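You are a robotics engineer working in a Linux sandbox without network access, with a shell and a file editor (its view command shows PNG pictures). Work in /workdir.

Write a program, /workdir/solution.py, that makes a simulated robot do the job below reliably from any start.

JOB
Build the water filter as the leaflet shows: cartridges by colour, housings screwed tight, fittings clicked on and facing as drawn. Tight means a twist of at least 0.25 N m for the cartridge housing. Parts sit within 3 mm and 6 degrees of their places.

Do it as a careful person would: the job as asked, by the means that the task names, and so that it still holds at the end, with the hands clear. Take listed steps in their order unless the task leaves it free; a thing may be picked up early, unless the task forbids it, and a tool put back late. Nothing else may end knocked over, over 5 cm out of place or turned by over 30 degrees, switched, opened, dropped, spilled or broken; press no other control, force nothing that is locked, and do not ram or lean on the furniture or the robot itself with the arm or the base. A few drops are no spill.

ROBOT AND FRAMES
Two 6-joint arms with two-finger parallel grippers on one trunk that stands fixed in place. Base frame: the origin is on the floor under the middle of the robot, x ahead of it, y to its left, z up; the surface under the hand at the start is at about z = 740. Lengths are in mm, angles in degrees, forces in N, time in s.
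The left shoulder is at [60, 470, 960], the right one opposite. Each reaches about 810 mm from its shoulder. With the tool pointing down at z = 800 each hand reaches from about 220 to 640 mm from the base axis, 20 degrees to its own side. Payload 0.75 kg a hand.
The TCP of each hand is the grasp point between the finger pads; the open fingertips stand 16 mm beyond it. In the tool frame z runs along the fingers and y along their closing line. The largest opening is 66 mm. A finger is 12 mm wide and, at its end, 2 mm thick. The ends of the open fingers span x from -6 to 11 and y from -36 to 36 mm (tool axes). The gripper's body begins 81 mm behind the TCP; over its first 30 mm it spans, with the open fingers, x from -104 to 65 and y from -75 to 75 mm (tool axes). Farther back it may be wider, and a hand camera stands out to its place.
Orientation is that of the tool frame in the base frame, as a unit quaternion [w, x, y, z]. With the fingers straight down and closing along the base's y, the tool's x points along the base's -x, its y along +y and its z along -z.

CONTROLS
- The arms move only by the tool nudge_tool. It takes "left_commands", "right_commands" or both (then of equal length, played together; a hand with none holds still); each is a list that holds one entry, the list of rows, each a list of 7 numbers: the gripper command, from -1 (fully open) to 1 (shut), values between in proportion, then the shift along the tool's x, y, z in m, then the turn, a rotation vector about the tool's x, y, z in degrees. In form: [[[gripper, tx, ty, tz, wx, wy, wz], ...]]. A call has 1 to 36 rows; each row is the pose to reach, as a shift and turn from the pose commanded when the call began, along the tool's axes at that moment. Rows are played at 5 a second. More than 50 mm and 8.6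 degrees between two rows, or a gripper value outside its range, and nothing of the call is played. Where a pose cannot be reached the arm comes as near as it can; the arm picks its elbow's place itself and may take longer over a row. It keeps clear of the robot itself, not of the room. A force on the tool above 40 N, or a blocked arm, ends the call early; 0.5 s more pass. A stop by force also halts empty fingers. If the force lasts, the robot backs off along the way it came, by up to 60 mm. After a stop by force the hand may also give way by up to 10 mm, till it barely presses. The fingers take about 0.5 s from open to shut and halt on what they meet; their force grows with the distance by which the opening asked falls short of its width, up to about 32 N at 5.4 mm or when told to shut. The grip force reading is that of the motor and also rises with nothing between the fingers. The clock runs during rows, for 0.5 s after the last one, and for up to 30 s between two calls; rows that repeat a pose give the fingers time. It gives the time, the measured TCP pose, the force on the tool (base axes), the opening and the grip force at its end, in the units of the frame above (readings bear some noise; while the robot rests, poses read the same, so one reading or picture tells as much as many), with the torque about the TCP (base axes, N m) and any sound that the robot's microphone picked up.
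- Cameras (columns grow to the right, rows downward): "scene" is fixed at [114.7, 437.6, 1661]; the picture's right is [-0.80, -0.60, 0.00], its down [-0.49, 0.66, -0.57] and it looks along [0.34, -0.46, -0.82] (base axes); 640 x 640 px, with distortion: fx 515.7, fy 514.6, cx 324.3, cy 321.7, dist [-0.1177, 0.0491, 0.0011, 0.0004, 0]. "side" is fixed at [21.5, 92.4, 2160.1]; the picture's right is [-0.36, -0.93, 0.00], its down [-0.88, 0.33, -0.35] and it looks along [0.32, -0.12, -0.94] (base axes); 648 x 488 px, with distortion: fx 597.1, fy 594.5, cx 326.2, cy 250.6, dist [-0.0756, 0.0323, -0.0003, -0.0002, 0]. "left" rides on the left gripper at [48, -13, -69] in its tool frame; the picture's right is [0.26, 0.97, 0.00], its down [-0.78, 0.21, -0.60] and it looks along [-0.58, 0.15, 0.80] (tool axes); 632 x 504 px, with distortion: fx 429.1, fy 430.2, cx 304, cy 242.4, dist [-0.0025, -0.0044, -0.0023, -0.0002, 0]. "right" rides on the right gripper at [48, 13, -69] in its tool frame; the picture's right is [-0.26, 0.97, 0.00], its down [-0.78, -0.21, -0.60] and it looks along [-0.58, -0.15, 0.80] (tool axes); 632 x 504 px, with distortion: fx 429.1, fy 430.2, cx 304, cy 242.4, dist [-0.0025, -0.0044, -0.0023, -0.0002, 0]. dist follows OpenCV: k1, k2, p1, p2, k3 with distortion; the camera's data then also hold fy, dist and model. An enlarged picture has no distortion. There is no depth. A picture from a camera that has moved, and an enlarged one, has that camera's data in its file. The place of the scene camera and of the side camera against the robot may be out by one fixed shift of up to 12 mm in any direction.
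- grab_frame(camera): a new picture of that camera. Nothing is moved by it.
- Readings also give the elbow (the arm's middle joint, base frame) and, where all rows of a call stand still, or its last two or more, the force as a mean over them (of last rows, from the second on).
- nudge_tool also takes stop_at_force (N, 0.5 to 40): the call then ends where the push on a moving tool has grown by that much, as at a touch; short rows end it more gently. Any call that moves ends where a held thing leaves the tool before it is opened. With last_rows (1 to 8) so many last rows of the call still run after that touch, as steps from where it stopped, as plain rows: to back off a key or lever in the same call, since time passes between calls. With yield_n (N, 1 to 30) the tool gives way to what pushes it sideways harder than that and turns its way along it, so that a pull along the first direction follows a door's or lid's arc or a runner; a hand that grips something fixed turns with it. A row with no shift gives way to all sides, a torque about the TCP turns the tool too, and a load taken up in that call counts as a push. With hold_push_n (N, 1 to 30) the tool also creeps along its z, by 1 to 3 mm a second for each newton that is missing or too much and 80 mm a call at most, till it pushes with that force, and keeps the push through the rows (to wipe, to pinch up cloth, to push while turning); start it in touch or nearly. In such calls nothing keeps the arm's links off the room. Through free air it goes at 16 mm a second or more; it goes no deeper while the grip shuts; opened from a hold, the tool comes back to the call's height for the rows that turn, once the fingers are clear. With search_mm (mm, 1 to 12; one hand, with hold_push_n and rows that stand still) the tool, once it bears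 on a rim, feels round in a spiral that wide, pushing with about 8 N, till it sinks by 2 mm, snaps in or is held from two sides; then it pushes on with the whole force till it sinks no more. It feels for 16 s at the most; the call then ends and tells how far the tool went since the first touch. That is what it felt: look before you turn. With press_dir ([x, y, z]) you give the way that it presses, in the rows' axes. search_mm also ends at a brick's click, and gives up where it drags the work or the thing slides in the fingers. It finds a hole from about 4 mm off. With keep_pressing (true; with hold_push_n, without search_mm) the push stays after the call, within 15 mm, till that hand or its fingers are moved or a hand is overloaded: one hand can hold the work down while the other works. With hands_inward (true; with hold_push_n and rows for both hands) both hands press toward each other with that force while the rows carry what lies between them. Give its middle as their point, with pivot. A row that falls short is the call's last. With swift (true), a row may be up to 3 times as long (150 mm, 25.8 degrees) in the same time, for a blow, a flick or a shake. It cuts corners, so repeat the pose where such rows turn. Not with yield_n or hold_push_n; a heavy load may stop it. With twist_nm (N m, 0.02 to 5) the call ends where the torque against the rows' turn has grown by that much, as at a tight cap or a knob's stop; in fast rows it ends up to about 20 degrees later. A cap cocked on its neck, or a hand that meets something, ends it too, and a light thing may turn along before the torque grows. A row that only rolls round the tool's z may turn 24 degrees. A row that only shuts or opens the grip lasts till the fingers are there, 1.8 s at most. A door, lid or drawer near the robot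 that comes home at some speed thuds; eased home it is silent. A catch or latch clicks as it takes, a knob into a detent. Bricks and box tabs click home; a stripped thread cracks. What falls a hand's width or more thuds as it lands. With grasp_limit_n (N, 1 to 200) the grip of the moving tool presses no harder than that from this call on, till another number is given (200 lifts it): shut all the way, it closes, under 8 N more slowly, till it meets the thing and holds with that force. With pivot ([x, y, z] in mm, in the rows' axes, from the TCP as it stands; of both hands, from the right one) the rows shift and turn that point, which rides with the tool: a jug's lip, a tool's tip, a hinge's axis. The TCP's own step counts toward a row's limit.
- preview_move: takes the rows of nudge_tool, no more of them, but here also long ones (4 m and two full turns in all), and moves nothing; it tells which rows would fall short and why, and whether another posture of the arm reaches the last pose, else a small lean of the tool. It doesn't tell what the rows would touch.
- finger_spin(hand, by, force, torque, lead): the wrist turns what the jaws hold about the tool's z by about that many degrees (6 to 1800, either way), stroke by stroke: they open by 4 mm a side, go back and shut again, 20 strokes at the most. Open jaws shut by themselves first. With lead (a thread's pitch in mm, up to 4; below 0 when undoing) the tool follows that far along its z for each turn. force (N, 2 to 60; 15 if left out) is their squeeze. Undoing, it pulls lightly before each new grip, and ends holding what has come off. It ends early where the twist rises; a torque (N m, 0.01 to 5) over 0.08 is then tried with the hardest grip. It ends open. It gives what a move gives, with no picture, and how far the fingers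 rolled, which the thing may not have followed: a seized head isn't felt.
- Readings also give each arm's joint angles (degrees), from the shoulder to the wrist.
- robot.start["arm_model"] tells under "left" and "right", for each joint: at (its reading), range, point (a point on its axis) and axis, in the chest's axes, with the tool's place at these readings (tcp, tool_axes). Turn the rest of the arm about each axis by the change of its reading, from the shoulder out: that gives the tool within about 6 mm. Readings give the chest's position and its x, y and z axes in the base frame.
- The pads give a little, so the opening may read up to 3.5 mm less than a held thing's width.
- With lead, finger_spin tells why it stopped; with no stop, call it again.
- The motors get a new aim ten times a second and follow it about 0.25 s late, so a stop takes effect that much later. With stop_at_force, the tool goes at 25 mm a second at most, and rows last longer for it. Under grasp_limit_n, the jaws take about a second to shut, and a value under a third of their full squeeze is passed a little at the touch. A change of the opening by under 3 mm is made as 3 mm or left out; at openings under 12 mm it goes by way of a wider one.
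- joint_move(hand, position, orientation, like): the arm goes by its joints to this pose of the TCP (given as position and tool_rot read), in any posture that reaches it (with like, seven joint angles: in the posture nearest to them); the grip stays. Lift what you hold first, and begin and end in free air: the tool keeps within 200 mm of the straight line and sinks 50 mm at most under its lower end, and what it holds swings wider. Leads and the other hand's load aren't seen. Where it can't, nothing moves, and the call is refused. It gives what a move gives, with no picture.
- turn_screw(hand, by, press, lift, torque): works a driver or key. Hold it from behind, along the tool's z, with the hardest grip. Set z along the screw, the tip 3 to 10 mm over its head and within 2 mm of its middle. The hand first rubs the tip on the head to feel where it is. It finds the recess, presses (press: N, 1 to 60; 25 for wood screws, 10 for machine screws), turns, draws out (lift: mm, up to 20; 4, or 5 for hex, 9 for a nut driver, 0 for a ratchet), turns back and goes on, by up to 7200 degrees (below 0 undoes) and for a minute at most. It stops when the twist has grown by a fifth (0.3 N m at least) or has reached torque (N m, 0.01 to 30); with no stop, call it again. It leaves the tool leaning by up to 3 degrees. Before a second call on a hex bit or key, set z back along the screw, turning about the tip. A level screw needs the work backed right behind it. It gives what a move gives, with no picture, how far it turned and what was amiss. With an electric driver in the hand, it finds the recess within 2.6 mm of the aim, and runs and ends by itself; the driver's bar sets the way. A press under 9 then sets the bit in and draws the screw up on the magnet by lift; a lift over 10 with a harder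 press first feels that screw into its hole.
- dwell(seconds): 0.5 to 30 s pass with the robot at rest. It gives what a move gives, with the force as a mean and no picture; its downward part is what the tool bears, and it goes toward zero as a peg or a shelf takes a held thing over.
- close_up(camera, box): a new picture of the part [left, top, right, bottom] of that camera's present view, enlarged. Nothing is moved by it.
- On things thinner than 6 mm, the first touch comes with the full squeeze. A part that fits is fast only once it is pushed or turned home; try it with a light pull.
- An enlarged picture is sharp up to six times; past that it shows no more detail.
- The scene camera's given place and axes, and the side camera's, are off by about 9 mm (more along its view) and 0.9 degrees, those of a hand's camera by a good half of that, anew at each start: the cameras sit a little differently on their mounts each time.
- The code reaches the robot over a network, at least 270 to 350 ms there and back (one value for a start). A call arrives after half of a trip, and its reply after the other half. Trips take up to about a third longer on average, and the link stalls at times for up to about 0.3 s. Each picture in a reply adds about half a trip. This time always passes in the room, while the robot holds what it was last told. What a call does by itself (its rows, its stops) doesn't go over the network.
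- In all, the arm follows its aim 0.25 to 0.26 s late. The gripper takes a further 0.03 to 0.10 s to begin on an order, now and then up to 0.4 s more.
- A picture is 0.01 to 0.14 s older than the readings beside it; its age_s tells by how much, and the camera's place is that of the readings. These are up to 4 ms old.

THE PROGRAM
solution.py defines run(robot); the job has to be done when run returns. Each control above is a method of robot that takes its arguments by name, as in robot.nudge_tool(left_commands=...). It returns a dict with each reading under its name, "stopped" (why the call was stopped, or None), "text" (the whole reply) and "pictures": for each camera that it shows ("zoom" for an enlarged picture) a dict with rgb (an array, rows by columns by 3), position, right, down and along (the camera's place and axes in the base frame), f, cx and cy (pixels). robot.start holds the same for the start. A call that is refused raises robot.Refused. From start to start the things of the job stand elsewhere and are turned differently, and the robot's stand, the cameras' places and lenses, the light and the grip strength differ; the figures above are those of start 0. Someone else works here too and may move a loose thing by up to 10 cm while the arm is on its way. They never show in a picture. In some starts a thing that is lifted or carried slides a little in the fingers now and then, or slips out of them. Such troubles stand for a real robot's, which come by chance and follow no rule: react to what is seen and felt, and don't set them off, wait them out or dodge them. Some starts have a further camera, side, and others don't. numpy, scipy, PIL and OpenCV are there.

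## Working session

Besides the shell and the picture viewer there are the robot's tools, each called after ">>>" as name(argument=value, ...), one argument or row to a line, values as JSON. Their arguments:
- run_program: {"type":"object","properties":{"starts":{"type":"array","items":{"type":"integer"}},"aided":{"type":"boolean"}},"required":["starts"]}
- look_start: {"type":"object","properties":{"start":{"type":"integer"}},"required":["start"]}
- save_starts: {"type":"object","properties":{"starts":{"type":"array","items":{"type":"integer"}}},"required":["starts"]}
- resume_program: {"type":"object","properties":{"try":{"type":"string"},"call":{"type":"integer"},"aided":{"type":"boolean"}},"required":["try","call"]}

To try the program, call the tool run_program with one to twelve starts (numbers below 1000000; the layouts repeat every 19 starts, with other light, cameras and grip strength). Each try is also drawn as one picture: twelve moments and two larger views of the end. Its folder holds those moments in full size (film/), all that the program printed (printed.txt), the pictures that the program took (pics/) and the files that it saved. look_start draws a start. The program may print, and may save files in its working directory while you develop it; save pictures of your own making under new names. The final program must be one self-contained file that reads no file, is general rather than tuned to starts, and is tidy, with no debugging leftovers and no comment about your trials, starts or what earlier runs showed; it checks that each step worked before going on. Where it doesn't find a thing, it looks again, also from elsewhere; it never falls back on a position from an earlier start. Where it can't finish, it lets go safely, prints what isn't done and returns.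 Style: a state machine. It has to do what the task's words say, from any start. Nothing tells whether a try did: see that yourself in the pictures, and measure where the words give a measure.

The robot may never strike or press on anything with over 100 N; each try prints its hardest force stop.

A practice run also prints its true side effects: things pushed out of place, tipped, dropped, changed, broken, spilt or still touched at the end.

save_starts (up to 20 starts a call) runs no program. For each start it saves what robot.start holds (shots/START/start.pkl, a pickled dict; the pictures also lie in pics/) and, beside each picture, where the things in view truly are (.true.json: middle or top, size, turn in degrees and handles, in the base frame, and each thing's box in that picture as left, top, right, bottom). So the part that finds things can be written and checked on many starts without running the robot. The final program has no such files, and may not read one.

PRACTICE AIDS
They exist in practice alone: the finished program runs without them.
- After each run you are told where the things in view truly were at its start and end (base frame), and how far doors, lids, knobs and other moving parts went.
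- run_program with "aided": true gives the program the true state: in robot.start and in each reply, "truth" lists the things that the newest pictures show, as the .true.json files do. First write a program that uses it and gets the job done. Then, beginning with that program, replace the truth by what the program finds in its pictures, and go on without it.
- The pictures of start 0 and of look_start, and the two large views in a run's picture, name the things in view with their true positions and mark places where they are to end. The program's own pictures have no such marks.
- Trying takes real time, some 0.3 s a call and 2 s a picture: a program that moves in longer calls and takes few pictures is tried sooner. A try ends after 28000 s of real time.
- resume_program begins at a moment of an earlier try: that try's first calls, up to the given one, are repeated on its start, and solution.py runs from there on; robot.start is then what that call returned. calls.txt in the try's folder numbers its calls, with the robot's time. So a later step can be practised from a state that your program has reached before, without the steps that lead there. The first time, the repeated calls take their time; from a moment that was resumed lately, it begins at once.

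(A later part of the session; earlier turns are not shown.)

```bash
cd /workdir; cat src/k_job.py
```

```text
# ---------------------------------------------------------------- the job

class Seat:
    """Where a kind of thing belongs on the base. It is let go so far above that; from there, it is clear
    of its host at travel and fits it closely below entry."""

    def __init__(self, step, kind, place, height, travel, above=0.0, entry=None):
        self.step, self.kind, self.travel, self.above = step, kind, travel, above
        self.entry = travel if entry is None else entry
        self.local = pose([*place, height])
        self.thing, self.turn = None, 0.0

    def pose(self, base):
        return base @ self.local

    def goal(self, base):
        return Places([equivalents(self.kind, shifted(self.pose(base), Z * self.above))], self.travel)


def leaflet(base):
    """The seats in the order of the leaflet's steps; within a step, the farthest first."""
    stations = [(x, 0) for x in STATIONS.values()]
    seats = [*(Seat(2, "seal", place, DECK, 0, 19) for place in stations),
             *(Seat(3, name, (x, 0), DECK + 14.6, 16.2) for name, x in STATIONS.items()),
             *(Seat(4, "plug", place, DECK + 89.6, 9.8) for place in stations),
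             *(Seat(5, "housing", place, DECK + 4.5, 101, 4, 6.1) for place in stations),
             Seat(6, "strainer", INLET, DECK + 1.5, 13.3),
             Seat(7, "gauge", GAUGE_PIN, DECK, 15.8), Seat(7, "elbow", INLET, DECK, 23.4),
             Seat(8, "collar", CAP_PIN, DECK, 23.8), Seat(8, "collar", TAP_PIN, DECK, 23.8),
             Seat(9, "cap", CAP_PIN, DECK + 9, 14.8), Seat(9, "faucet", TAP_PIN, DECK + 9, 14.8)]
    return sorted(seats, key=lambda seat: (seat.step, -norm(seat.pose(base)[:3, 3] - list(SHOULDER.values())).min()))


TALL = {*STATIONS, "plug", "housing", "gauge", "faucet"}
LOOKOUTS = ((330, 130), (330, 430), (580, 500), (620, 200))
PATIENCE = 10


class Job:
    """The state machine: each state is a method that returns the next one."""

    def __init__(self, robot):
        self.worker = Worker(robot)
        self.world = self.worker.world
        self.seats = []
        self.seat = self.goal = self.thing = self.transfer = self.target = None
        self.last_place, self.sought = None, set()
        self.mishaps = self.searches = self.presses = self.moves_made = 0

    def run(self):
        state = self.survey
        while state:
            try:
                state = state()
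            except (Mishap, ValueError, LookupError) as mishap:
                print(f"Setback: {mishap}.")
                self.mishaps += 1
                state = self.recover if self.mishaps < PATIENCE + 3 else None
        self.report()

    def report(self):
        undone = [f"step {seat.step}: {seat.kind}" for seat in self.seats if not seat.thing or abs(seat.turn) > 6]
        if not self.seats:
            print("Not done: the base was not found, so nothing is built.")
        else:
            print("Not done: " + ", ".join(undone) + "." if undone else "The water filter is built.")

    # Finding things

    def survey(self):
        """Finds the base, learns the errors of the arms from it, and finds all other things."""
        worker, world = self.worker, self.world
        for arm in worker.arms:
            arm.follow([PARK])
        views = []
        for arm in worker.arms:
            worker.use(arm)
            views += worker.look_from(SURVEY)
        world.base.pose = spot_base(views)
        if world.base.pose is None:
            raise Mishap("the base is not seen")
        for arm in worker.arms[::-1]:
            worker.use(arm)
            place = world.base.pose[:3, 3]
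            views += worker.look_round(place + unit(SHOULDER[arm.hand] - place) * [50, 50, 0] + Z * DECK, 8)
        base, _ = calibrate(worker.rig.arms, views, world.base.pose)
        world.move_base(base)
        world.find(views)
        worker.travel(PARK)
        worker.scene_known = calibrate_scene(worker.rig, world.base.pose, world.others(world.base))
        self.seats = leaflet(world.base.pose)
        return self.choose

    def search(self):
        """Looks for what is missing round the place of the last work; the next time, over the whole table."""
        worker, world = self.worker, self.world
        views = worker.look_round(self.last_place, 4) if self.last_place is not None else []
        self.searches += 1 if views else 2
        if self.searches > 1:
            for arm in sorted(worker.arms, key=lambda arm: arm is not worker.arm):
                worker.use(arm)
                for x, y in LOOKOUTS:
                    views += worker.look_round(np.array([x, y * np.sign(SHOULDER[arm.hand][1]), TABLE]), 3)
                views += worker.look_from(SURVEY if self.searches > 2 else [])
        world.review(views)
        for thing in world.missing() & set(world.of(self.seat.kind)):
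            place = self.seat.pose(world.base.pose)
            if thing.kind in FACING:
                fit = facing(views, thing.shape, place, world.others())
            else:
                fit, _ = worker.inspect(views, thing, place, place)
            if fit.quality > 0.65 and fit.seen > (1 if thing.kind in FACING else 0.2):
                self.thing, thing.pose, thing.travel = thing, fit.pose, self.seat.travel
                return self.check
            if thing.kind == "plug":
                fit = resting_near(views, "plug", place[:3, 3] + Z * self.seat.travel, world.others())
                thing.pose = fit.pose if fit.quality > 0.7 and not world.overlaps(thing.shape, fit.pose) else None
        world.find(views, True, 0.48 if self.searches > 1 else 0.62)
        self.sought &= world.missing()
        if self.searches > 1:
            self.sought = world.missing()
            if any(thing.kind == self.seat.kind for thing in self.sought):
                raise Mishap(f"the {self.seat.kind} is not found")
        return self.choose

    def locate(self):
        """Looks at the base again after something that may have pushed it."""
        self.world.locate_base(self.worker.look_round(self.world.base.centre, 2))
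        return self.choose

    # Choosing the next move

    @property
    def waiting(self):
        return [seat for seat in self.seats if not seat.thing]

    def choose(self):
        """Takes the next seat of the leaflet and plans the next move for it."""
        world, self.worker.rig.clicked = self.world, False
        self.moves_made += 1
        if not self.waiting or self.mishaps >= PATIENCE or self.moves_made > 4 * PATIENCE:
            return self.finish
        self.seat = self.waiting[0]
        self.goal = self.seat.goal(world.base.pose)
        for thing in world.of("housing"):
            if thing.seat is self.seat:
                self.thing = thing
                return self.tighten
        things = [thing for thing in world.of(self.seat.kind) if not thing.seat]
        if self.sought & set(things) and (options := self.uncoverings()):
            self.sought, self.searches = set(), 0
            return self.begin(options)
        if world.missing() - (self.sought - set(things)):
            return self.search
        begun = [thing for thing in things if self.off_seat(thing) < 35]
        if begun and self.pressable(begun[0]):
            self.thing = begun[0]
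            return self.press
        things = begun or things
        bare = [thing for thing in things if not world.covers(thing)]
        options = self.rescues() or self.moves(bare) or self.clearings(things) or self.moves(things)
        if not options and begun and self.seat.kind == "seal":
            self.thing, self.presses = begun[0], 1
            return self.press
        if not options:
            things[0].pose = None
            raise Mishap(f"there is no way to move the {self.seat.kind}")
        return self.begin(options)

    def off_seat(self, thing):
        return norm(thing.pose[:2, 3] - self.seat.pose(self.world.base.pose)[:2, 3])

    def pressable(self, thing):
        """Whether this is a seal that has caught on its boss, and may yet be pressed down round it."""
        return thing.kind == "seal" and thing.pose is not None and self.off_seat(thing) < 11.5 and self.presses < 5

    def begin(self, options):
        self.thing, self.transfer = min(options, key=lambda option: option[1].cost)
        return self.pick

    def moves(self, things):
        arms, world = self.worker.arms, self.world
        plans = [(thing, plan(arms, world, thing, self.goal, Terrain(world, thing))) for thing in things]
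        return [(thing, transfer) for thing, transfer in plans if transfer]

    def put_aside(self, thing, away_from=None):
        """The move, if any, that brings a thing to where it can wait for its turn."""
        world, base, waiting = self.world, self.world.base.pose, self.waiting
        turn = [seat.kind for seat in waiting].index(thing.kind)
        ahead = Terrain(world, thing, more=[(SHAPES[seat.kind], seat.pose(base)) for seat in waiting[:turn]])
        transfer = plan(self.worker.arms, world, thing, waiting[turn].goal(base), Terrain(world, thing), ahead, away_from)
        return [(thing, transfer)] if transfer else []

    def rescues(self):
        """The move of a thing behind the base that the next part would shut off."""
        world, seat = self.world, self.seat
        if seat.kind in TALL:
            terrains = [Terrain(world, *world.loose(), more=more)
                        for more in ((), [(SHAPES[seat.kind], seat.pose(world.base.pose))])]
            for thing in world.loose():
                if thing.centre[0] > world.base.pose[0, 3] and any(later.kind == thing.kind for later in self.waiting[1:]):
                    now, then = (pick_cost(self.worker.arms, thing, terrain).min() for terrain in terrains)
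                    if then > now + 1.5 and (options := self.put_aside((world.covers(thing) or [thing])[0])):
                        return options
        return []

    def uncoverings(self):
        """The move of the lying faucet, under which a thing that is not found may be."""
        faucet = self.world.of("faucet")[0]
        return self.put_aside(faucet, faucet.centre) if faucet in self.world.loose() and faucet.pose[2, 2] < 0.9 else []

    def clearings(self, things):
        """The move of a loose thing that is in the way of those wanted."""
        world = self.world
        for thing in things:
            near = sorted(world.loose(thing), key=lambda other: norm(other.centre - thing.centre))[:3]
            for other in world.covers(thing) or near:
                if plan(self.worker.arms, world, thing, self.goal, Terrain(world, thing, other)):
                    if options := self.put_aside(other, thing.centre):
                        return options
        return []

    # Moving a thing

    @property
    def clicked(self):
        return self.worker.rig.clicked and self.seat and self.thing.kind == self.seat.kind in CLICKING

    def on_its_pin(self, T, turn=30):
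        """Whether a fitting at this pose only needs the push, after a turn of so much at the most."""
        miss = difference(self.seat.pose(self.world.base.pose), T)
        near = norm(miss[:3]) < 7 and norm(miss[3:5]) < 20 and abs(miss[5]) < turn
        return near and self.thing.kind == self.seat.kind in FACING

    def pick(self):
        worker = self.worker
        self.last_place, self.target = self.thing.centre, None
        if not worker.grip(self.thing, self.transfer):
            return self.choose
        if self.transfer.places is self.goal and self.on_its_pin(worker.load_pose) and self.presses < 3:
            return self.push
        if worker.lift() > 9 and worker.over_table and self.mishaps < 3:
            raise Mishap(f"the {self.thing.kind} has slid in the fingers")
        return self.carry

    def carry(self):
        self.target = self.worker.carry(self.transfer)
        self.last_place = self.target[:3, 3]
        return self.mount if self.transfer.places is self.goal else self.set_down

    def set_down(self):
        worker, places = self.worker, self.transfer.places
        if places.host:
            worker.insert(places.host, inverse(places.host.pose) @ self.target, places.travel, places.travel)
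            worker.arm.relax()
        else:
            worker.set_down(self.target)
        worker.let_go(self.transfer.opening)
        self.thing.travel = places.travel
        if places.host:
            worker.observe_on_pin(self.thing, places.host, ON_STAND)
        else:
            worker.observe(self.thing, self.thing.shape.lowered(self.target, TABLE))
        return self.choose

    def mount(self):
        """Puts a part in its place. A fitting that has to face one way is not pushed home yet."""
        worker, seat, base = self.worker, self.seat, self.world.base
        local = inverse(base.pose) @ self.target
        self.presses = 0
        if seat.kind == "seal":
            worker.poise_seal(local)
            return self.release
        target = worker.insert(base, local, seat.travel, seat.entry)
        if seat.kind not in FACING:
            worker.push_home(target, PUSHES.get(seat.kind, ()))
        return self.release

    def push(self):
        """Turns a fitting on its pin till it faces as drawn, and pushes it home."""
        worker, seat, base = self.worker, self.seat, self.world.base
        self.presses += 1
        self.target = seat.pose(base.pose)
        for _ in range(4):
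            target = worker.line_up(base, seat.local)
            if norm(difference(target, worker.load_pose)[3:]) < 1.2:
                break
            worker.lower(target, worker.height_over(target))
        worker.push_home(target, PUSHES[seat.kind])
        return self.release

    def release(self):
        if self.seat.kind != "seal":
            self.worker.arm.relax()
        self.worker.let_go(self.transfer.opening)
        if self.clicked:
            return self.accept
        if self.seat.kind != "housing":
            return self.check
        self.thing.seat, self.thing.pose = self.seat, self.seat.pose(self.world.base.pose)
        return self.tighten

    def tighten(self):
        twist = self.worker.screw(self.thing)
        if not twist:
            self.thing.seat, self.thing.pose, self.thing.travel = None, None, self.seat.travel
            raise Mishap("the housing does not get tight")
        print(f"A housing is tight with {twist:.2f} N m.")
        return self.accept

    def press(self):
        """Presses a part home that has been let go in its place."""
        self.presses += 1
        if self.thing.kind != "seal":
            self.worker.press_top(self.thing, self.seat.local)
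        elif self.off_seat(self.thing) > 1.7 and (self.presses % 2 or self.off_seat(self.thing) > 3.5):
            self.worker.centre_seal(self.thing, self.seat.local)
        else:
            self.worker.press_seal(self.thing, self.seat.local, 7 + 3 * self.presses)
        return self.accept if self.clicked else self.check

    def check(self):
        """Looks whether the part sits in its place; in doubt, from other sides too."""
        worker, world, thing, seat = self.worker, self.world, self.thing, self.seat
        thing.travel = seat.travel
        if thing.kind in FACING:
            worker.observe_on_pin(thing, world.base, seat.local)
            if self.on_its_pin(thing.pose, 2.5) and thing.kind != "faucet" and self.presses < 3:
                return self.press
            if self.presses or not self.on_its_pin(thing.pose):
                raise Mishap(f"the {thing.kind} has not clicked on")
            return self.choose
        released, thing.pose = thing.pose, seat.pose(world.base.pose)
        view = worker.arm.look()
        fit, sits = worker.inspect([view], thing, seat.pose(worker.regard_host(view, world.base)), released)
        if not sits and (fit.quality < 0.85 or thing.kind != "seal"):
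            views = worker.look_round(thing.centre, 3)
            world.locate_base(views)
            fit, sits = worker.inspect(views, thing, seat.pose(world.base.pose), released)
        if sits and thing.kind == "housing":
            thing.seat = seat
            return self.tighten
        if sits and thing.kind not in CLICKING:
            return self.accept
        thing.pose = fit.pose if fit.quality > 0.45 else None
        if sits and self.presses < 4 or self.pressable(thing):
            return self.press
        raise Mishap(f"the {thing.kind} does not sit right")

    def accept(self):
        self.thing.seat, self.seat.thing = self.seat, self.thing
        self.thing.pose = self.seat.pose(self.world.base.pose)
        self.mishaps = self.searches = self.presses = self.moves_made = 0
        self.world.snags.clear()
        if self.seat.kind in FACING:
            return self.confirm
        return self.locate if self.seat.kind in ("cap", "housing") else self.choose

    def confirm(self):
        """Measures how a fitting faces that has clicked on; it can't be turned any more."""
        world, thing, seat = self.world, self.thing, self.seat
        views = self.worker.look_round(thing.centre, 4)
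        world.locate_base(views)
        seat.turn = difference(thing.pose, facing(views, thing.shape, thing.pose, world.others(thing)).pose)[5]
        print(f"The {thing.kind} has clicked on, {abs(seat.turn):.1f} degrees off its line.")
        return self.choose

    # Ending a move that went wrong, and the job

    def recover(self):
        """Frees the hand; a load that it still has is put down on the table, if it can be, where it is."""
        worker, transfer = self.worker, self.transfer
        self.world.snags.append(worker.arm.tool)
        worker.arm.relax()
        if worker.load and worker.arm.width < 0.6 * transfer.width:
            self.last_place, worker.load = np.r_[worker.load_pose[:2, 3], TABLE], None
        if worker.load and self.clicked:
            return self.release
        if worker.load and self.mishaps <= PATIENCE and not worker.over_table:
            if self.target is not None:
                rise = transfer.places.travel + 25 - worker.height_over(self.target)
                worker.arm.glide(shifted(worker.arm.tool, Z * np.clip(rise, 0, 125)))
            self.target = None
            if option := refuge(worker.arm, self.world, worker.load, worker.hold, transfer.width, transfer.opening):
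                self.transfer = option
                return self.carry
        worker.back_off()
        if self.clicked and not self.seat.thing:
            return self.accept
        return self.locate if self.seats else self.survey if self.mishaps < 3 else self.finish

    def finish(self):
        self.worker.travel(PARK)


def run(robot):
    Job(robot).run()
```

```bash
cd /workdir; cat src/j_skills.py
```

```text
# ---------------------------------------------------------------- skills

PARK = np.array([0, -50, 125, 0, 90, 0.0])
SURVEY = np.array([[19, 21, 72, -46, 95, -109], [7, 24, 59, -23, 102, -57], [-2, 4, 84, -11, 113, -24],
                   [-14, 9, 81, 27, 89, 102], [11, 17, 74, 27, 57, 95], [19, -11, 113, 45, 53, 82],
                   [42, 20, 66, 24, 99, 53], [20, 6, 88, 27, 103, 10]], float)
HELD = np.array([1.5] * 3 + [2.0] * 3)
SWAYING = np.array([1.0] * 3 + [0.25] * 3)
SLIPPED = np.array([0.2] * 3 + [0.1] * 3)
SEATED = np.array([0.3] * 3 + [0.5, 0.5, 0.1])
FIXED = np.array([0.4, 0.4, 1, 8, 8, 4])
PECKS = np.vstack([np.zeros((4, 3)), round_z(0, 120, 240, 60, 180, 300) * 1.5])
PRESSING = (about(2, np.arange(0, 360, 15))[:, None] @ about(1, np.arange(120, 241, 10))).reshape(-1, 3, 3)
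SQUEEZE = {"seal": 10.0}
PUSHES = {"plug": (5,), "faucet": (12, 17, 21) + (24,) * 9, **dict.fromkeys(("gauge", "elbow", "cap"), (12, 17, 21, 25))}
TIGHT = 0.38


def ascent(hand, q, level):
    """Joint readings on the way straight up to a level, the wrist kept as it is."""
    path = [q]
    while (rise := level - forward(hand, path[-1])[2, 3]) > 3 and len(path) < 20:
        J = jacobian(hand, path[-1])[:3, :3]
        step = np.linalg.solve(J.T @ J + 0.01 * np.eye(3), J[2] * min(rise, 25))
        path.append(np.r_[np.clip(path[-1][:3] + step, *JOINT_RANGE[:3].T), q[3:]])
    return path


def rarity(slide):
    """How much better a fit has to be before such a slide in the fingers is believed; most go downward."""
    return 0.08 + 0.013 * norm(slide * [1, 1, 1 if slide[2] > 0 else 0.4, 1, 1, 1])


def tips_at(point):
    """Tool poses for pressing whose lowest edges are level with a point, on either side of it."""
    lowest = TIP - X * np.clip(PRESSING[:, 2, :1] * 20, -4.5, 4.5)
    return pose(point - np.einsum("nij,nj->ni", PRESSING, lowest), PRESSING)


class Worker:
    """What the robot does with one arm at a time, while the other is parked."""

    def __init__(self, robot):
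        self.rig, self.world = Rig(robot), World()
        self.arms = list(self.rig.arms.values())
        self.load = self.hold = self.gripped = self.span = None
        self.scene_known = False

    # Getting about

    def use(self, arm):
        if arm is not self.arm:
            self.travel(PARK)
            self.arm = arm

    def travel(self, goal):
        """Goes to joint readings: up, across at the lowest level that is clear, and down. While a thing is
        lost, it may stand anywhere."""
        arm, hand = self.arm, self.arm.hand
        if joint_margin(goal) < -4:
            raise Mishap("a pose is out of reach")
        cloud = hand_cloud(hand, round(arm.width))[0]
        if self.load:
            cloud = np.vstack([cloud, apply(inverse(self.hold), self.load.shape.cloud)])
        terrain, routes = Terrain(self.world), []
        for level in TABLE + np.arange(165 if self.world.missing() and not self.load else 40, 400, 25):
            up, down = ascent(hand, arm.q, level), ascent(hand, goal, level)
            across = np.linspace(up[-1], down[-1], int(stride(hand, up[-1], down[-1], 15)) + 2)
            gap = min(terrain.gap(apply(arm.tool_at(across), cloud), 3).min(), forearm_gap(hand, across, terrain).min())
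            routes.append((gap - 0.01 * level, up[1:] + down[::-1]))
            if gap > 25:
                break
        arm.follow(max(routes, key=lambda route: route[0])[1])

    def look_from(self, postures):
        views = []
        for q in postures:
            self.travel(q)
            if self.arm.width < 50:
                self.arm.jaws(OPEN)
            views.append(self.arm.look())
        return views

    def look_round(self, point, count):
        """Pictures of a place from as different sides as the arm can get to."""
        arm, terrain = self.arm, Terrain(self.world)
        q = viewpoints(arm, point, [250, 320], [10, 25, 40, 52])
        tools = arm.tool_at(q)
        q = q[(tools[:, 2, 3] > TABLE + 165) & (tools[:, 0, 3] < 600) & (q[:, 2] < 138) & (q[:, 4] > 20)
              & (abs(q[:, 3]) < 100) & (abs(q[:, 5]) < 130)]
        gap = terrain.gap(apply(arm.tool_at(q), hand_shape(arm.hand, OPEN).cloud[::5]), 3).min(1, initial=99)
        q = q[(gap > 25) & (forearm_gap(arm.hand, q, terrain) > 25)]
        chosen, tour = [], [arm.q]
        for _ in range(min(count, len(q))):
            apart = np.min([norm((q - other) * [2, 2, 1.5, 1, 1, 0.6]) for other in chosen or tour], 0)
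            chosen.append(q[apart.argmax() if chosen else apart.argmin()])
        while chosen:
            tour.append(chosen.pop(np.argmin([abs(other - tour[-1]).max() for other in chosen])))
        return self.look_from(tour[1:])

    # Looking closely

    def view_load(self):
        """A picture of the load. The faucet's thin, mirroring tube is better seen from afar, unless the arm hides it."""
        if self.load.kind == "faucet" and self.scene_known:
            view = self.rig.overlook(apply(self.load_pose, Z * 50), 120)
            outline = Outline(view, self.load.shape, self.load_pose, self.world.others())
            if len(outline) > 0.3 * outline.whole:
                return view
        return self.arm.look()

    def observe(self, thing, expected):
        """The pose of a loose thing that should rest before the hand's camera. How a fitting on a pin is
        turned is known better than this one view could tell, and only a good fit is believed far off."""
        views, others, kind = [self.arm.look()], self.world.others(thing), thing.kind
        if kind in FACING and expected[2, 2] > 0.9 and (thing.travel or kind == "faucet"):
            fit = fit_pose(views, thing.shape, expected, np.r_[PINNED[:5], 3], others, pivot=Z * 7)
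        elif credit(kind, fit := judge(views, kind, expected, others)) < 0.7:
            near = judge(views, kind, expected, others, 25, range(-30, 31, 6))
            fit = near if near.quality > fit.quality + 0.08 else fit
            fit = fit if kind == "faucet" else rocked(views, kind, fit, others)
            floor = np.r_[apply(expected, thing.shape.centre)[:2], thing.shape.bottom(expected)]
            strayed = fit.quality < 0.75 and norm(difference(expected, fit.pose, thing.shape.centre)[:3]) > 11
            if strayed or resting_near(views, kind, floor, others).quality > credit(kind, fit) + 0.18:
                fit = Fit(None)
        thing.pose = fit.pose if fit.quality > 0.42 else None
        if thing.pose is None:
            raise Mishap(f"the {kind} is not where it was")
        return fit.pose

    def observe_on_pin(self, thing, host, local):
        """Finds from several sides how a fitting stands on a pin of its host."""
        world = self.world
        views = self.look_round(thing.centre, 4)
        (world.locate_base if host is world.base else world.locate_stand)(views)
        fit = Fit(None) if host.pose is None else facing(views, thing.shape, host.pose @ local, world.others(thing))
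        thing.pose = fit.pose if fit.quality > 0.55 else None
        if thing.pose is None:
            raise Mishap(f"the {thing.kind} is not on its pin")

    def regard_load(self, view):
        """Finds how the load sits in the fingers: as it was gripped, unless it has clearly slid or turned."""
        kind, shape, tool, others = self.load.kind, self.load.shape, self.arm.tool, self.world.others()
        grip, anchor = apply(self.gripped, TIP / 2), tool @ inverse(self.gripped)
        fit = fit_pose([view], shape, self.load_pose, SWAYING if view.far else HELD, others, anchor=anchor, pivot=grip)
        if view.far:
            starts = [moved(anchor, np.r_[view.pose[:3, :2] @ shift, turn], apply(anchor, grip))
                      for shift in ((0, 0), (3, 0), (-3, 0), (0, 3), (0, -3))
                      for turn in (0 * Z, *np.eye(3) * 6, *np.eye(3) * -6)]
            fit = max([fit, *(fit_pose([view], shape, T, SWAYING, others, anchor=anchor, pivot=grip) for T in starts)],
                      key=lambda fit: fit.quality - 0.012 * norm(difference(anchor, fit.pose, grip)))
        if fit.quality < (0.8 if kind in FACING else 0.7) and fit.seen > 0.2:
            starts = [shifted(self.load_pose, -Z * drop) for drop in (8, 13, 18)]
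            if not view.far and (kind != "faucet" or fit.quality < 0.4):
                starts += [tool @ moved(np.eye(4), np.array([x, 0, z, 0, turn, 0.0]), TIP / 2) @ inverse(self.hold)
                           for x, z, turn in product((-5, 0, 5), (-4, 0, 4), (-15, 0, 15))]
                starts += [self.load_pose @ pose(R=about(2, turn)) for turn in (-10, -5, 5, 10) if kind in FACING]
            slid = max((fit_pose([view], shape, T, SLIPPED, others, pivot=grip) for T in starts),
                       key=lambda other: other.quality - rarity(difference(fit.pose, other.pose, grip)))
            least = 0.6 if kind == "faucet" else 0.45
            if slid.quality > max(fit.quality + rarity(difference(fit.pose, slid.pose, grip)), least):
                fit, self.gripped = slid, inverse(slid.pose) @ tool
        if fit.quality > 0.4:
            self.hold = inverse(fit.pose) @ tool
        elif fit.seen > 0.4:
            raise Mishap(f"the {kind} is not seen in the fingers")
        if norm(difference(anchor, self.load_pose, grip)[:3]) > 11 and self.arm.width < self.span - 1:
            raise Mishap(f"the {kind} is slipping from the fingers")

    def regard_host(self, view, host):
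        """The pose, as this view has it, of the base or of the faucet's stand."""
        others = self.world.others(host) + ([(self.load.shape, self.load_pose)] if self.load else [])
        fit = fit_pose([view], host.shape, host.pose, FIXED, others, reach=5)
        if fit.quality < 0.55 and fit.seen < 0.15:
            return host.pose
        if fit.quality < 0.55:
            starts = search([view], host.shape, host.pose, 25, range(-6, 7, 2), others)
            pushed = best(fit_pose([view], host.shape, T, FIXED / 4, others) for _, T in starts)
            fit = pushed if pushed.quality > fit.quality + 0.15 else fit
        if fit.quality < 0.35:
            host.pose = None if host.kind == "stand" else host.pose
            raise Mishap(f"the {host.kind} is not where it was")
        shift = norm(apply(fit.pose, host.shape.cloud) - apply(host.pose, host.shape.cloud)).max()
        if host is self.world.base and shift > 2.5:
            self.world.move_base(fit.pose)
        elif host.kind == "stand" and shift > 4:
            host.pose = levelled(fit.pose, TABLE)
        return fit.pose

    def inspect(self, views, thing, wanted, released):
        """The fit of a part that has been let go, and whether it sits as wanted."""
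        others = self.world.others(thing)
        fit = fit_pose(views, thing.shape, wanted, SEATED, others)
        if fit.quality < 0.75:
            askew = [moved(wanted, np.r_[0, 0, 7, tilt * 15], wanted[:3, 3]) for tilt in round_z(*range(0, 360, 45))]
            other = best(fit_pose(views, thing.shape, T, SLIPPED / 4, others) for T in (released, *askew))
            fit = other if other.quality > fit.quality + 0.15 else fit
        miss = difference(wanted, fit.pose)[:3]
        if thing.kind == "housing":
            miss[2] -= np.clip(miss[2], 0, 6)
        return fit, fit.quality > 0.45 and norm(miss) < 2.4 and angle(wanted[:3, 2], fit.pose[:3, 2]) < 5

    def line_up(self, host, local):
        """Looks at the load and at its host; returns the pose that the load is to get."""
        view = self.view_load()
        self.regard_load(view)
        return self.regard_host(view, host) @ local

    # Handling

    @property
    def load_pose(self):
        return self.arm.tool @ inverse(self.hold)

    @property
    def over_table(self):
        """Whether the load hangs just over the bare table."""
        points = apply(self.load_pose, self.load.shape.cloud)
        return points[:, 2].min() - TABLE < min(32, Terrain(self.world).gap(points, 0).min() + 1)

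    def height_over(self, target):
        return self.load_pose[2, 3] - target[2, 3]

    def bring(self, target, shift, within=(1.5, 2)):
        self.arm.settle(shifted(target, shift) @ self.hold, inverse(self.hold)[:3, 3], within)

    def lower(self, target, height, force=0.0):
        self.arm.glide(shifted(target, Z * height) @ self.hold, free=False, push=-Z * force)

    def grip(self, thing, transfer):
        """Takes hold of a thing, unless it rests so differently that the move has to be planned anew."""
        self.use(transfer.arm)
        arm = self.arm
        arm.jaws(transfer.opening)
        self.travel(arm.joints(transfer.source @ transfer.hold @ pose(-Z * BACK)))
        source = self.observe(thing, transfer.source)
        change = difference(transfer.source, source, thing.shape.centre)
        if norm(change[:3]) > 7 or norm(change[3:]) > 9:
            return False
        tool, thing.pose = source @ transfer.hold, None
        arm.settle(tool @ pose(-Z * BACK / 2), within=(2.5, 4), way=tool[:3, 2])
        arm.settle(tool, within=(1.6, 1.2), way=tool[:3, 2])
        arm.jaws(0, SQUEEZE.get(thing.kind, 200.0), 6)
        if not -4.5 < arm.width - transfer.width < 3:
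            self.let_go(transfer.opening)
            raise Mishap(f"the fingers missed the {thing.kind}")
        offset = inverse(transfer.hold) @ inverse(source) @ arm.tool
        self.hold = self.gripped = transfer.hold @ pose(-Y * offset[1, 3]) @ offset
        self.load, self.span = thing, arm.width
        return True

    def lift(self):
        """Draws the load straight off what it rests on; returns how far it has slid in the fingers."""
        arm, source, grip = self.arm, self.load_pose, apply(self.hold, TIP / 2)
        before = inverse(self.hold)
        if self.load.travel and source[2, 2] > 0.99:
            arm.glide(levelled(source, source[2, 3] + 2) @ self.hold, free=False)
        arm.glide(shifted(arm.tool, Z * (self.load.travel + 25)))
        self.load.travel = 0.0
        self.regard_load(self.view_load())
        return norm(difference(before, inverse(self.hold), grip)[:3])

    def let_go(self, opening):
        arm = self.arm
        if self.load:
            self.load.pose, self.load = self.load_pose, None
        arm.jaws(opening, rows=4)
        arm.glide(arm.tool @ pose(-Z * BACK))

    def back_off(self):
        """Lets go of whatever is between the fingers; a load that hangs in the air is lowered first."""
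        arm = self.arm
        if self.load:
            drop = Terrain(self.world).gap(apply(self.load_pose, self.load.shape.cloud), 0).min()
            arm.glide(shifted(arm.tool, -Z * max(drop - 3, 0)), free=False)
        if self.load or arm.tool[2, 3] < TABLE + 160:
            lost = self.load
            self.let_go(min(arm.width + 12, OPEN))
            if lost:
                lost.pose = None

    def carry(self, transfer):
        """Brings the load over its place; returns the pose chosen there."""
        terrain = Terrain(self.world, transfer.places.host)
        places = Places([transfer.poses], transfer.places.travel)
        holds = np.array([self.hold, transfer.hold])
        actual, planned = places.costs(self.arm, holds, np.full(2, transfer.opening), terrain)[0].T
        tools = transfer.poses @ self.hold
        cost = np.minimum(actual, planned + 2 + posture_cost(self.arm, tools)
                          + posture_cost(self.arm, shifted(tools, Z * (places.travel + 25))))
        if cost.min() == np.inf:
            raise Mishap(f"the {self.load.kind} sits badly in the fingers")
        target = transfer.poses[cost.argmin()]
        self.travel(self.arm.joints(shifted(target, Z * (places.travel + 25)) @ self.hold))
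        return target

    def set_down(self, target):
        """Lowers the load onto the table; by touch, if it is not clear how it sits in the fingers."""
        try:
            self.regard_load(self.view_load())
            self.bring(target, Z * 6, (3, 3))
            self.lower(target, -3)
        except Mishap:
            self.arm.relax()
            self.sink(target)
        self.arm.relax()

    def sink(self, target):
        """Lowers the load bit by bit till it rests on something; returns its height over the target."""
        height = self.height_over(target)
        while height > -2 and self.height_over(target) < height + 3.2:
            height = max(height - 5.5, -2)
            self.lower(target, height)
        return self.height_over(target)

    def insert(self, host, local, travel, entry):
        """Lowers the load onto or into its host; it is clear of it at travel, and fits closely below entry."""
        target = self.line_up(host, local)
        for height in sorted({travel, entry}, reverse=True):
            self.bring(target, Z * (height + 6))
            target = self.line_up(host, local)
        rests = []
        for count, peck in enumerate(PECKS):
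            self.bring(target, peck + Z * (entry + 3.5), (1.8, 1.8))
            if self.sink(shifted(target, peck)) > entry - 3 and count % 3 == 2:
                self.arm.seek()
                if self.height_over(target) < entry - 3:
                    self.sink(target)
            error = np.clip(np.median(rests or [0]) - entry, 0, 2.5)
            rests.append(self.height_over(target))
            if rests[-1] - error < min(0.55 * entry, entry if count > 1 or self.load.kind in CLICKING else 4):
                return target
            if self.load.kind == "faucet":
                felt = shifted(self.load_pose, Z * np.clip(entry + 0.5 - self.height_over(target), -3, 3))
                self.hold = inverse(felt) @ self.arm.tool
            self.arm.glide(shifted(target, Z * (entry + 7)) @ self.hold)
            self.gripped = self.hold
            target = self.line_up(host, local)
        raise Mishap(f"the {self.load.kind} does not go on")

    def push_home(self, target, forces):
        """Pushes with one force after the other till the load clicks; the fingers may slide down on it."""
        target = pose(np.r_[self.load_pose[:2, 3], target[2, 3]], target[:3, :3])
        for force in forces:
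            if not self.rig.clicked:
                self.lower(target, min(self.height_over(target) - 1, -3), force)

    def poise_seal(self, local):
        """Holds the seal level over its boss, the inner fingertip just clear of the boss's top."""
        base = self.world.base
        self.bring(self.line_up(base, local), Z * 16)
        target = self.line_up(base, local)
        lowest = fingers_shape(6).bottom(target @ self.hold)
        self.arm.settle(shifted(target, Z * (TABLE + DECK + 15.6 - lowest)) @ self.hold, inverse(self.hold)[:3, 3],
                        (0.8, 1.8), tries=8)

    def hover(self, thing, tools, opening, cost):
        """Takes a hand to just over the best of these poses for pressing on a part; returns that pose."""
        base, terrain = self.world.base, Terrain(self.world, thing)
        cost = np.array([cost + tool_cost(arm, tools, opening, 28, terrain) + 0.5 * (arm is not self.arm)
                         for arm in self.arms])
        if cost.min() == np.inf:
            raise Mishap(f"no arm can press the {thing.kind}")
        hand, index = np.unravel_index(cost.argmin(), cost.shape)
        self.use(self.arms[hand])
        arm, local = self.arm, inverse(base.pose) @ tools[index]
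        arm.jaws(opening)
        self.travel(arm.joints(shifted(tools[index], Z * 28)))
        arm.settle(shifted(tools[index], Z * 14), within=(3, 4))
        tool = self.regard_host(arm.look(), base) @ local
        arm.settle(shifted(tool, Z * 4), within=(0.9, 3), tries=6)
        return tool

    def centre_seal(self, seal, local):
        """Pushes the low side of a seal that is perched on its boss against that, with one of the open fingers."""
        middle = apply(self.world.base.pose, local[:3, 3])
        offset = (seal.pose[:3, 3] - middle) * [1, 1, 0]
        out = unit(offset)
        tool = self.hover(seal, tips_at(middle + offset - 2 * out + Z * 2.5), OPEN, 8 - 8 * (PRESSING[:, :, 1] @ out) ** 2)
        self.arm.settle(tool, within=(1.5, 1.2))
        self.arm.settle(shifted(tool, -offset - 4.5 * out), within=(1.2, 1.5), way=-out, tries=2)
        self.arm.glide(shifted(self.arm.tool, 3 * out), free=False)
        self.arm.glide(self.arm.tool @ pose(-Z * BACK))

    def press_seal(self, seal, local, force):
        """Comes down with a finger on each side of the boss, one over the high side of a seal that has
        wedged on it, and presses the seal onto the deck."""
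        R, high = PRESSING, unit(seal.pose[:3, 2] * [-1, -1, 0])
        along = R[:, :, 1] @ high
        middle = apply(self.world.base.pose, local[:3, 3]) + 5 * high - 6.7 * along[:, None] * R[:, :, 1]
        tool = self.hover(seal, pose(middle + Z * 22 - R @ TIP, R), 48, 4 * (1 - along ** 2))
        self.arm.glide(shifted(tool, -Z * 16), free=False)
        self.arm.glide(shifted(self.arm.tool, -Z * 3), free=False, push=-Z * force)
        self.arm.glide(self.arm.tool @ pose(-Z * BACK))

    def press_top(self, thing, local):
        """Presses on the top of a fitting with the shut fingers, harder and harder, till it clicks."""
        top = apply(self.world.base.pose @ local, Z * (thing.shape.cloud[:, 2].max() + 1))
        tool = self.hover(thing, tips_at(top), 0, 0)
        self.arm.glide(shifted(tool, -Z * 2), free=False)
        for force in PUSHES[thing.kind]:
            if not self.rig.clicked:
                self.arm.glide(shifted(self.arm.tool, -Z * 2), free=False, push=-Z * force)
        self.arm.relax()
        self.arm.glide(shifted(self.arm.tool, Z * 25))

    def best_stroke(self, housing):
        """The arm and the tool poses of a long and easy clockwise stroke on a housing's cap."""
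        holds = grasps("housing")[0] @ pose(X * TIP[0])
        holds = holds[(holds[:, 2, 3] > 90) & (holds[:, 2, 2] < -0.6)]
        poses = equivalents("housing", housing.pose)[::-1]
        terrain, options = Terrain(self.world, housing), []
        for arm, count in product(self.arms, (19, 13, 10, 7, 5)):
            windows = (np.arange(len(poses))[:, None] + np.arange(count)) % len(poses)
            cost = Places([poses]).costs(arm, holds, np.full(len(holds), OPEN), terrain)[0][windows].max(1)
            q = arm.joints(poses[:, None] @ holds)[windows]
            cost[~(abs(np.diff(q, axis=1)).max((1, 3)) < 25)] = np.inf
            start, hold = np.unravel_index(cost.argmin(), cost.shape)
            options.append((cost.min() + 25 / count + 0.5 * (arm is not self.arm), arm, poses[windows[start]] @ holds[hold]))
        cost, arm, tools = min(options, key=lambda option: option[0])
        if cost == np.inf:
            raise Mishap("no arm can turn the housing")
        return arm, inverse(housing.pose) @ tools

    def screw(self, housing):
        """Turns a housing stroke by stroke; returns the twist at which it has come tight, or 0."""
        arm, stroke = self.best_stroke(housing)
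        self.use(arm)
        arm.jaws(OPEN)
        self.travel(arm.joints(housing.pose @ stroke[0] @ pose(-Z * BACK)))
        place = shifted(self.regard_host(arm.look(), self.world.base) @ housing.seat.local, Z * 3)
        arm.settle(place @ stroke[0] @ pose(-Z * BACK / 2), within=(1.5, 3))
        twists, tight = [], 0.0
        for turned_so_far in range(0, 1200, 10 * len(stroke) - 10):
            arm.settle(place @ stroke[0], within=(1.2, 2))
            arm.jaws(0, rows=5)
            if abs(arm.width - 55) > 4:
                raise Mishap("the fingers missed the housing")
            place = self.centred(place)
            tools = place @ stroke
            done, tight = self.turn(tools, 3 if turned_so_far < 450 else 1, twists)
            arm.relax()
            place = self.centred(place)
            arm.jaws(OPEN)
            if tight:
                break
            arm.follow(arm.joints(place @ stroke[done::-1]))
        arm.glide(arm.tool @ pose(-Z * BACK))
        return tight

    def centred(self, place):
        """A place moved to midway between the shut fingers."""
        tool = self.arm.tool
        across = unit(tool[:3, 1] * [1, 1, 0])
        return shifted(place, across * np.clip((tool[:3, 3] - place[:3, 3]) @ across, -3, 3))

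    def turn(self, tools, pace, twists):
        """One stroke, so many poses at a time, under a light push. The twist is measured against that
        of the free thread; returns the last pose reached, and the twist if it is that of a tight one."""
        path = [moved(a, difference(a, b) * share, a[:3, 3]) for a, b in zip(tools, tools[1:]) for share in (0.5, 1)]
        for first in range(0, len(path), 2 * pace):
            self.arm.follow(self.arm.joints(np.array(path[first:first + 2 * pace])), push=-Z * 3)
            twists.append(self.arm.torque[2])
            over = np.array(twists[-3:]) - min(np.median(twists), 0.2)
            if over[-1] > TIGHT or (len(over) == 3 and over.min() > 0.75 * TIGHT):
                return first // 2, over.max()
        return len(tools) - 1, 0.0
```

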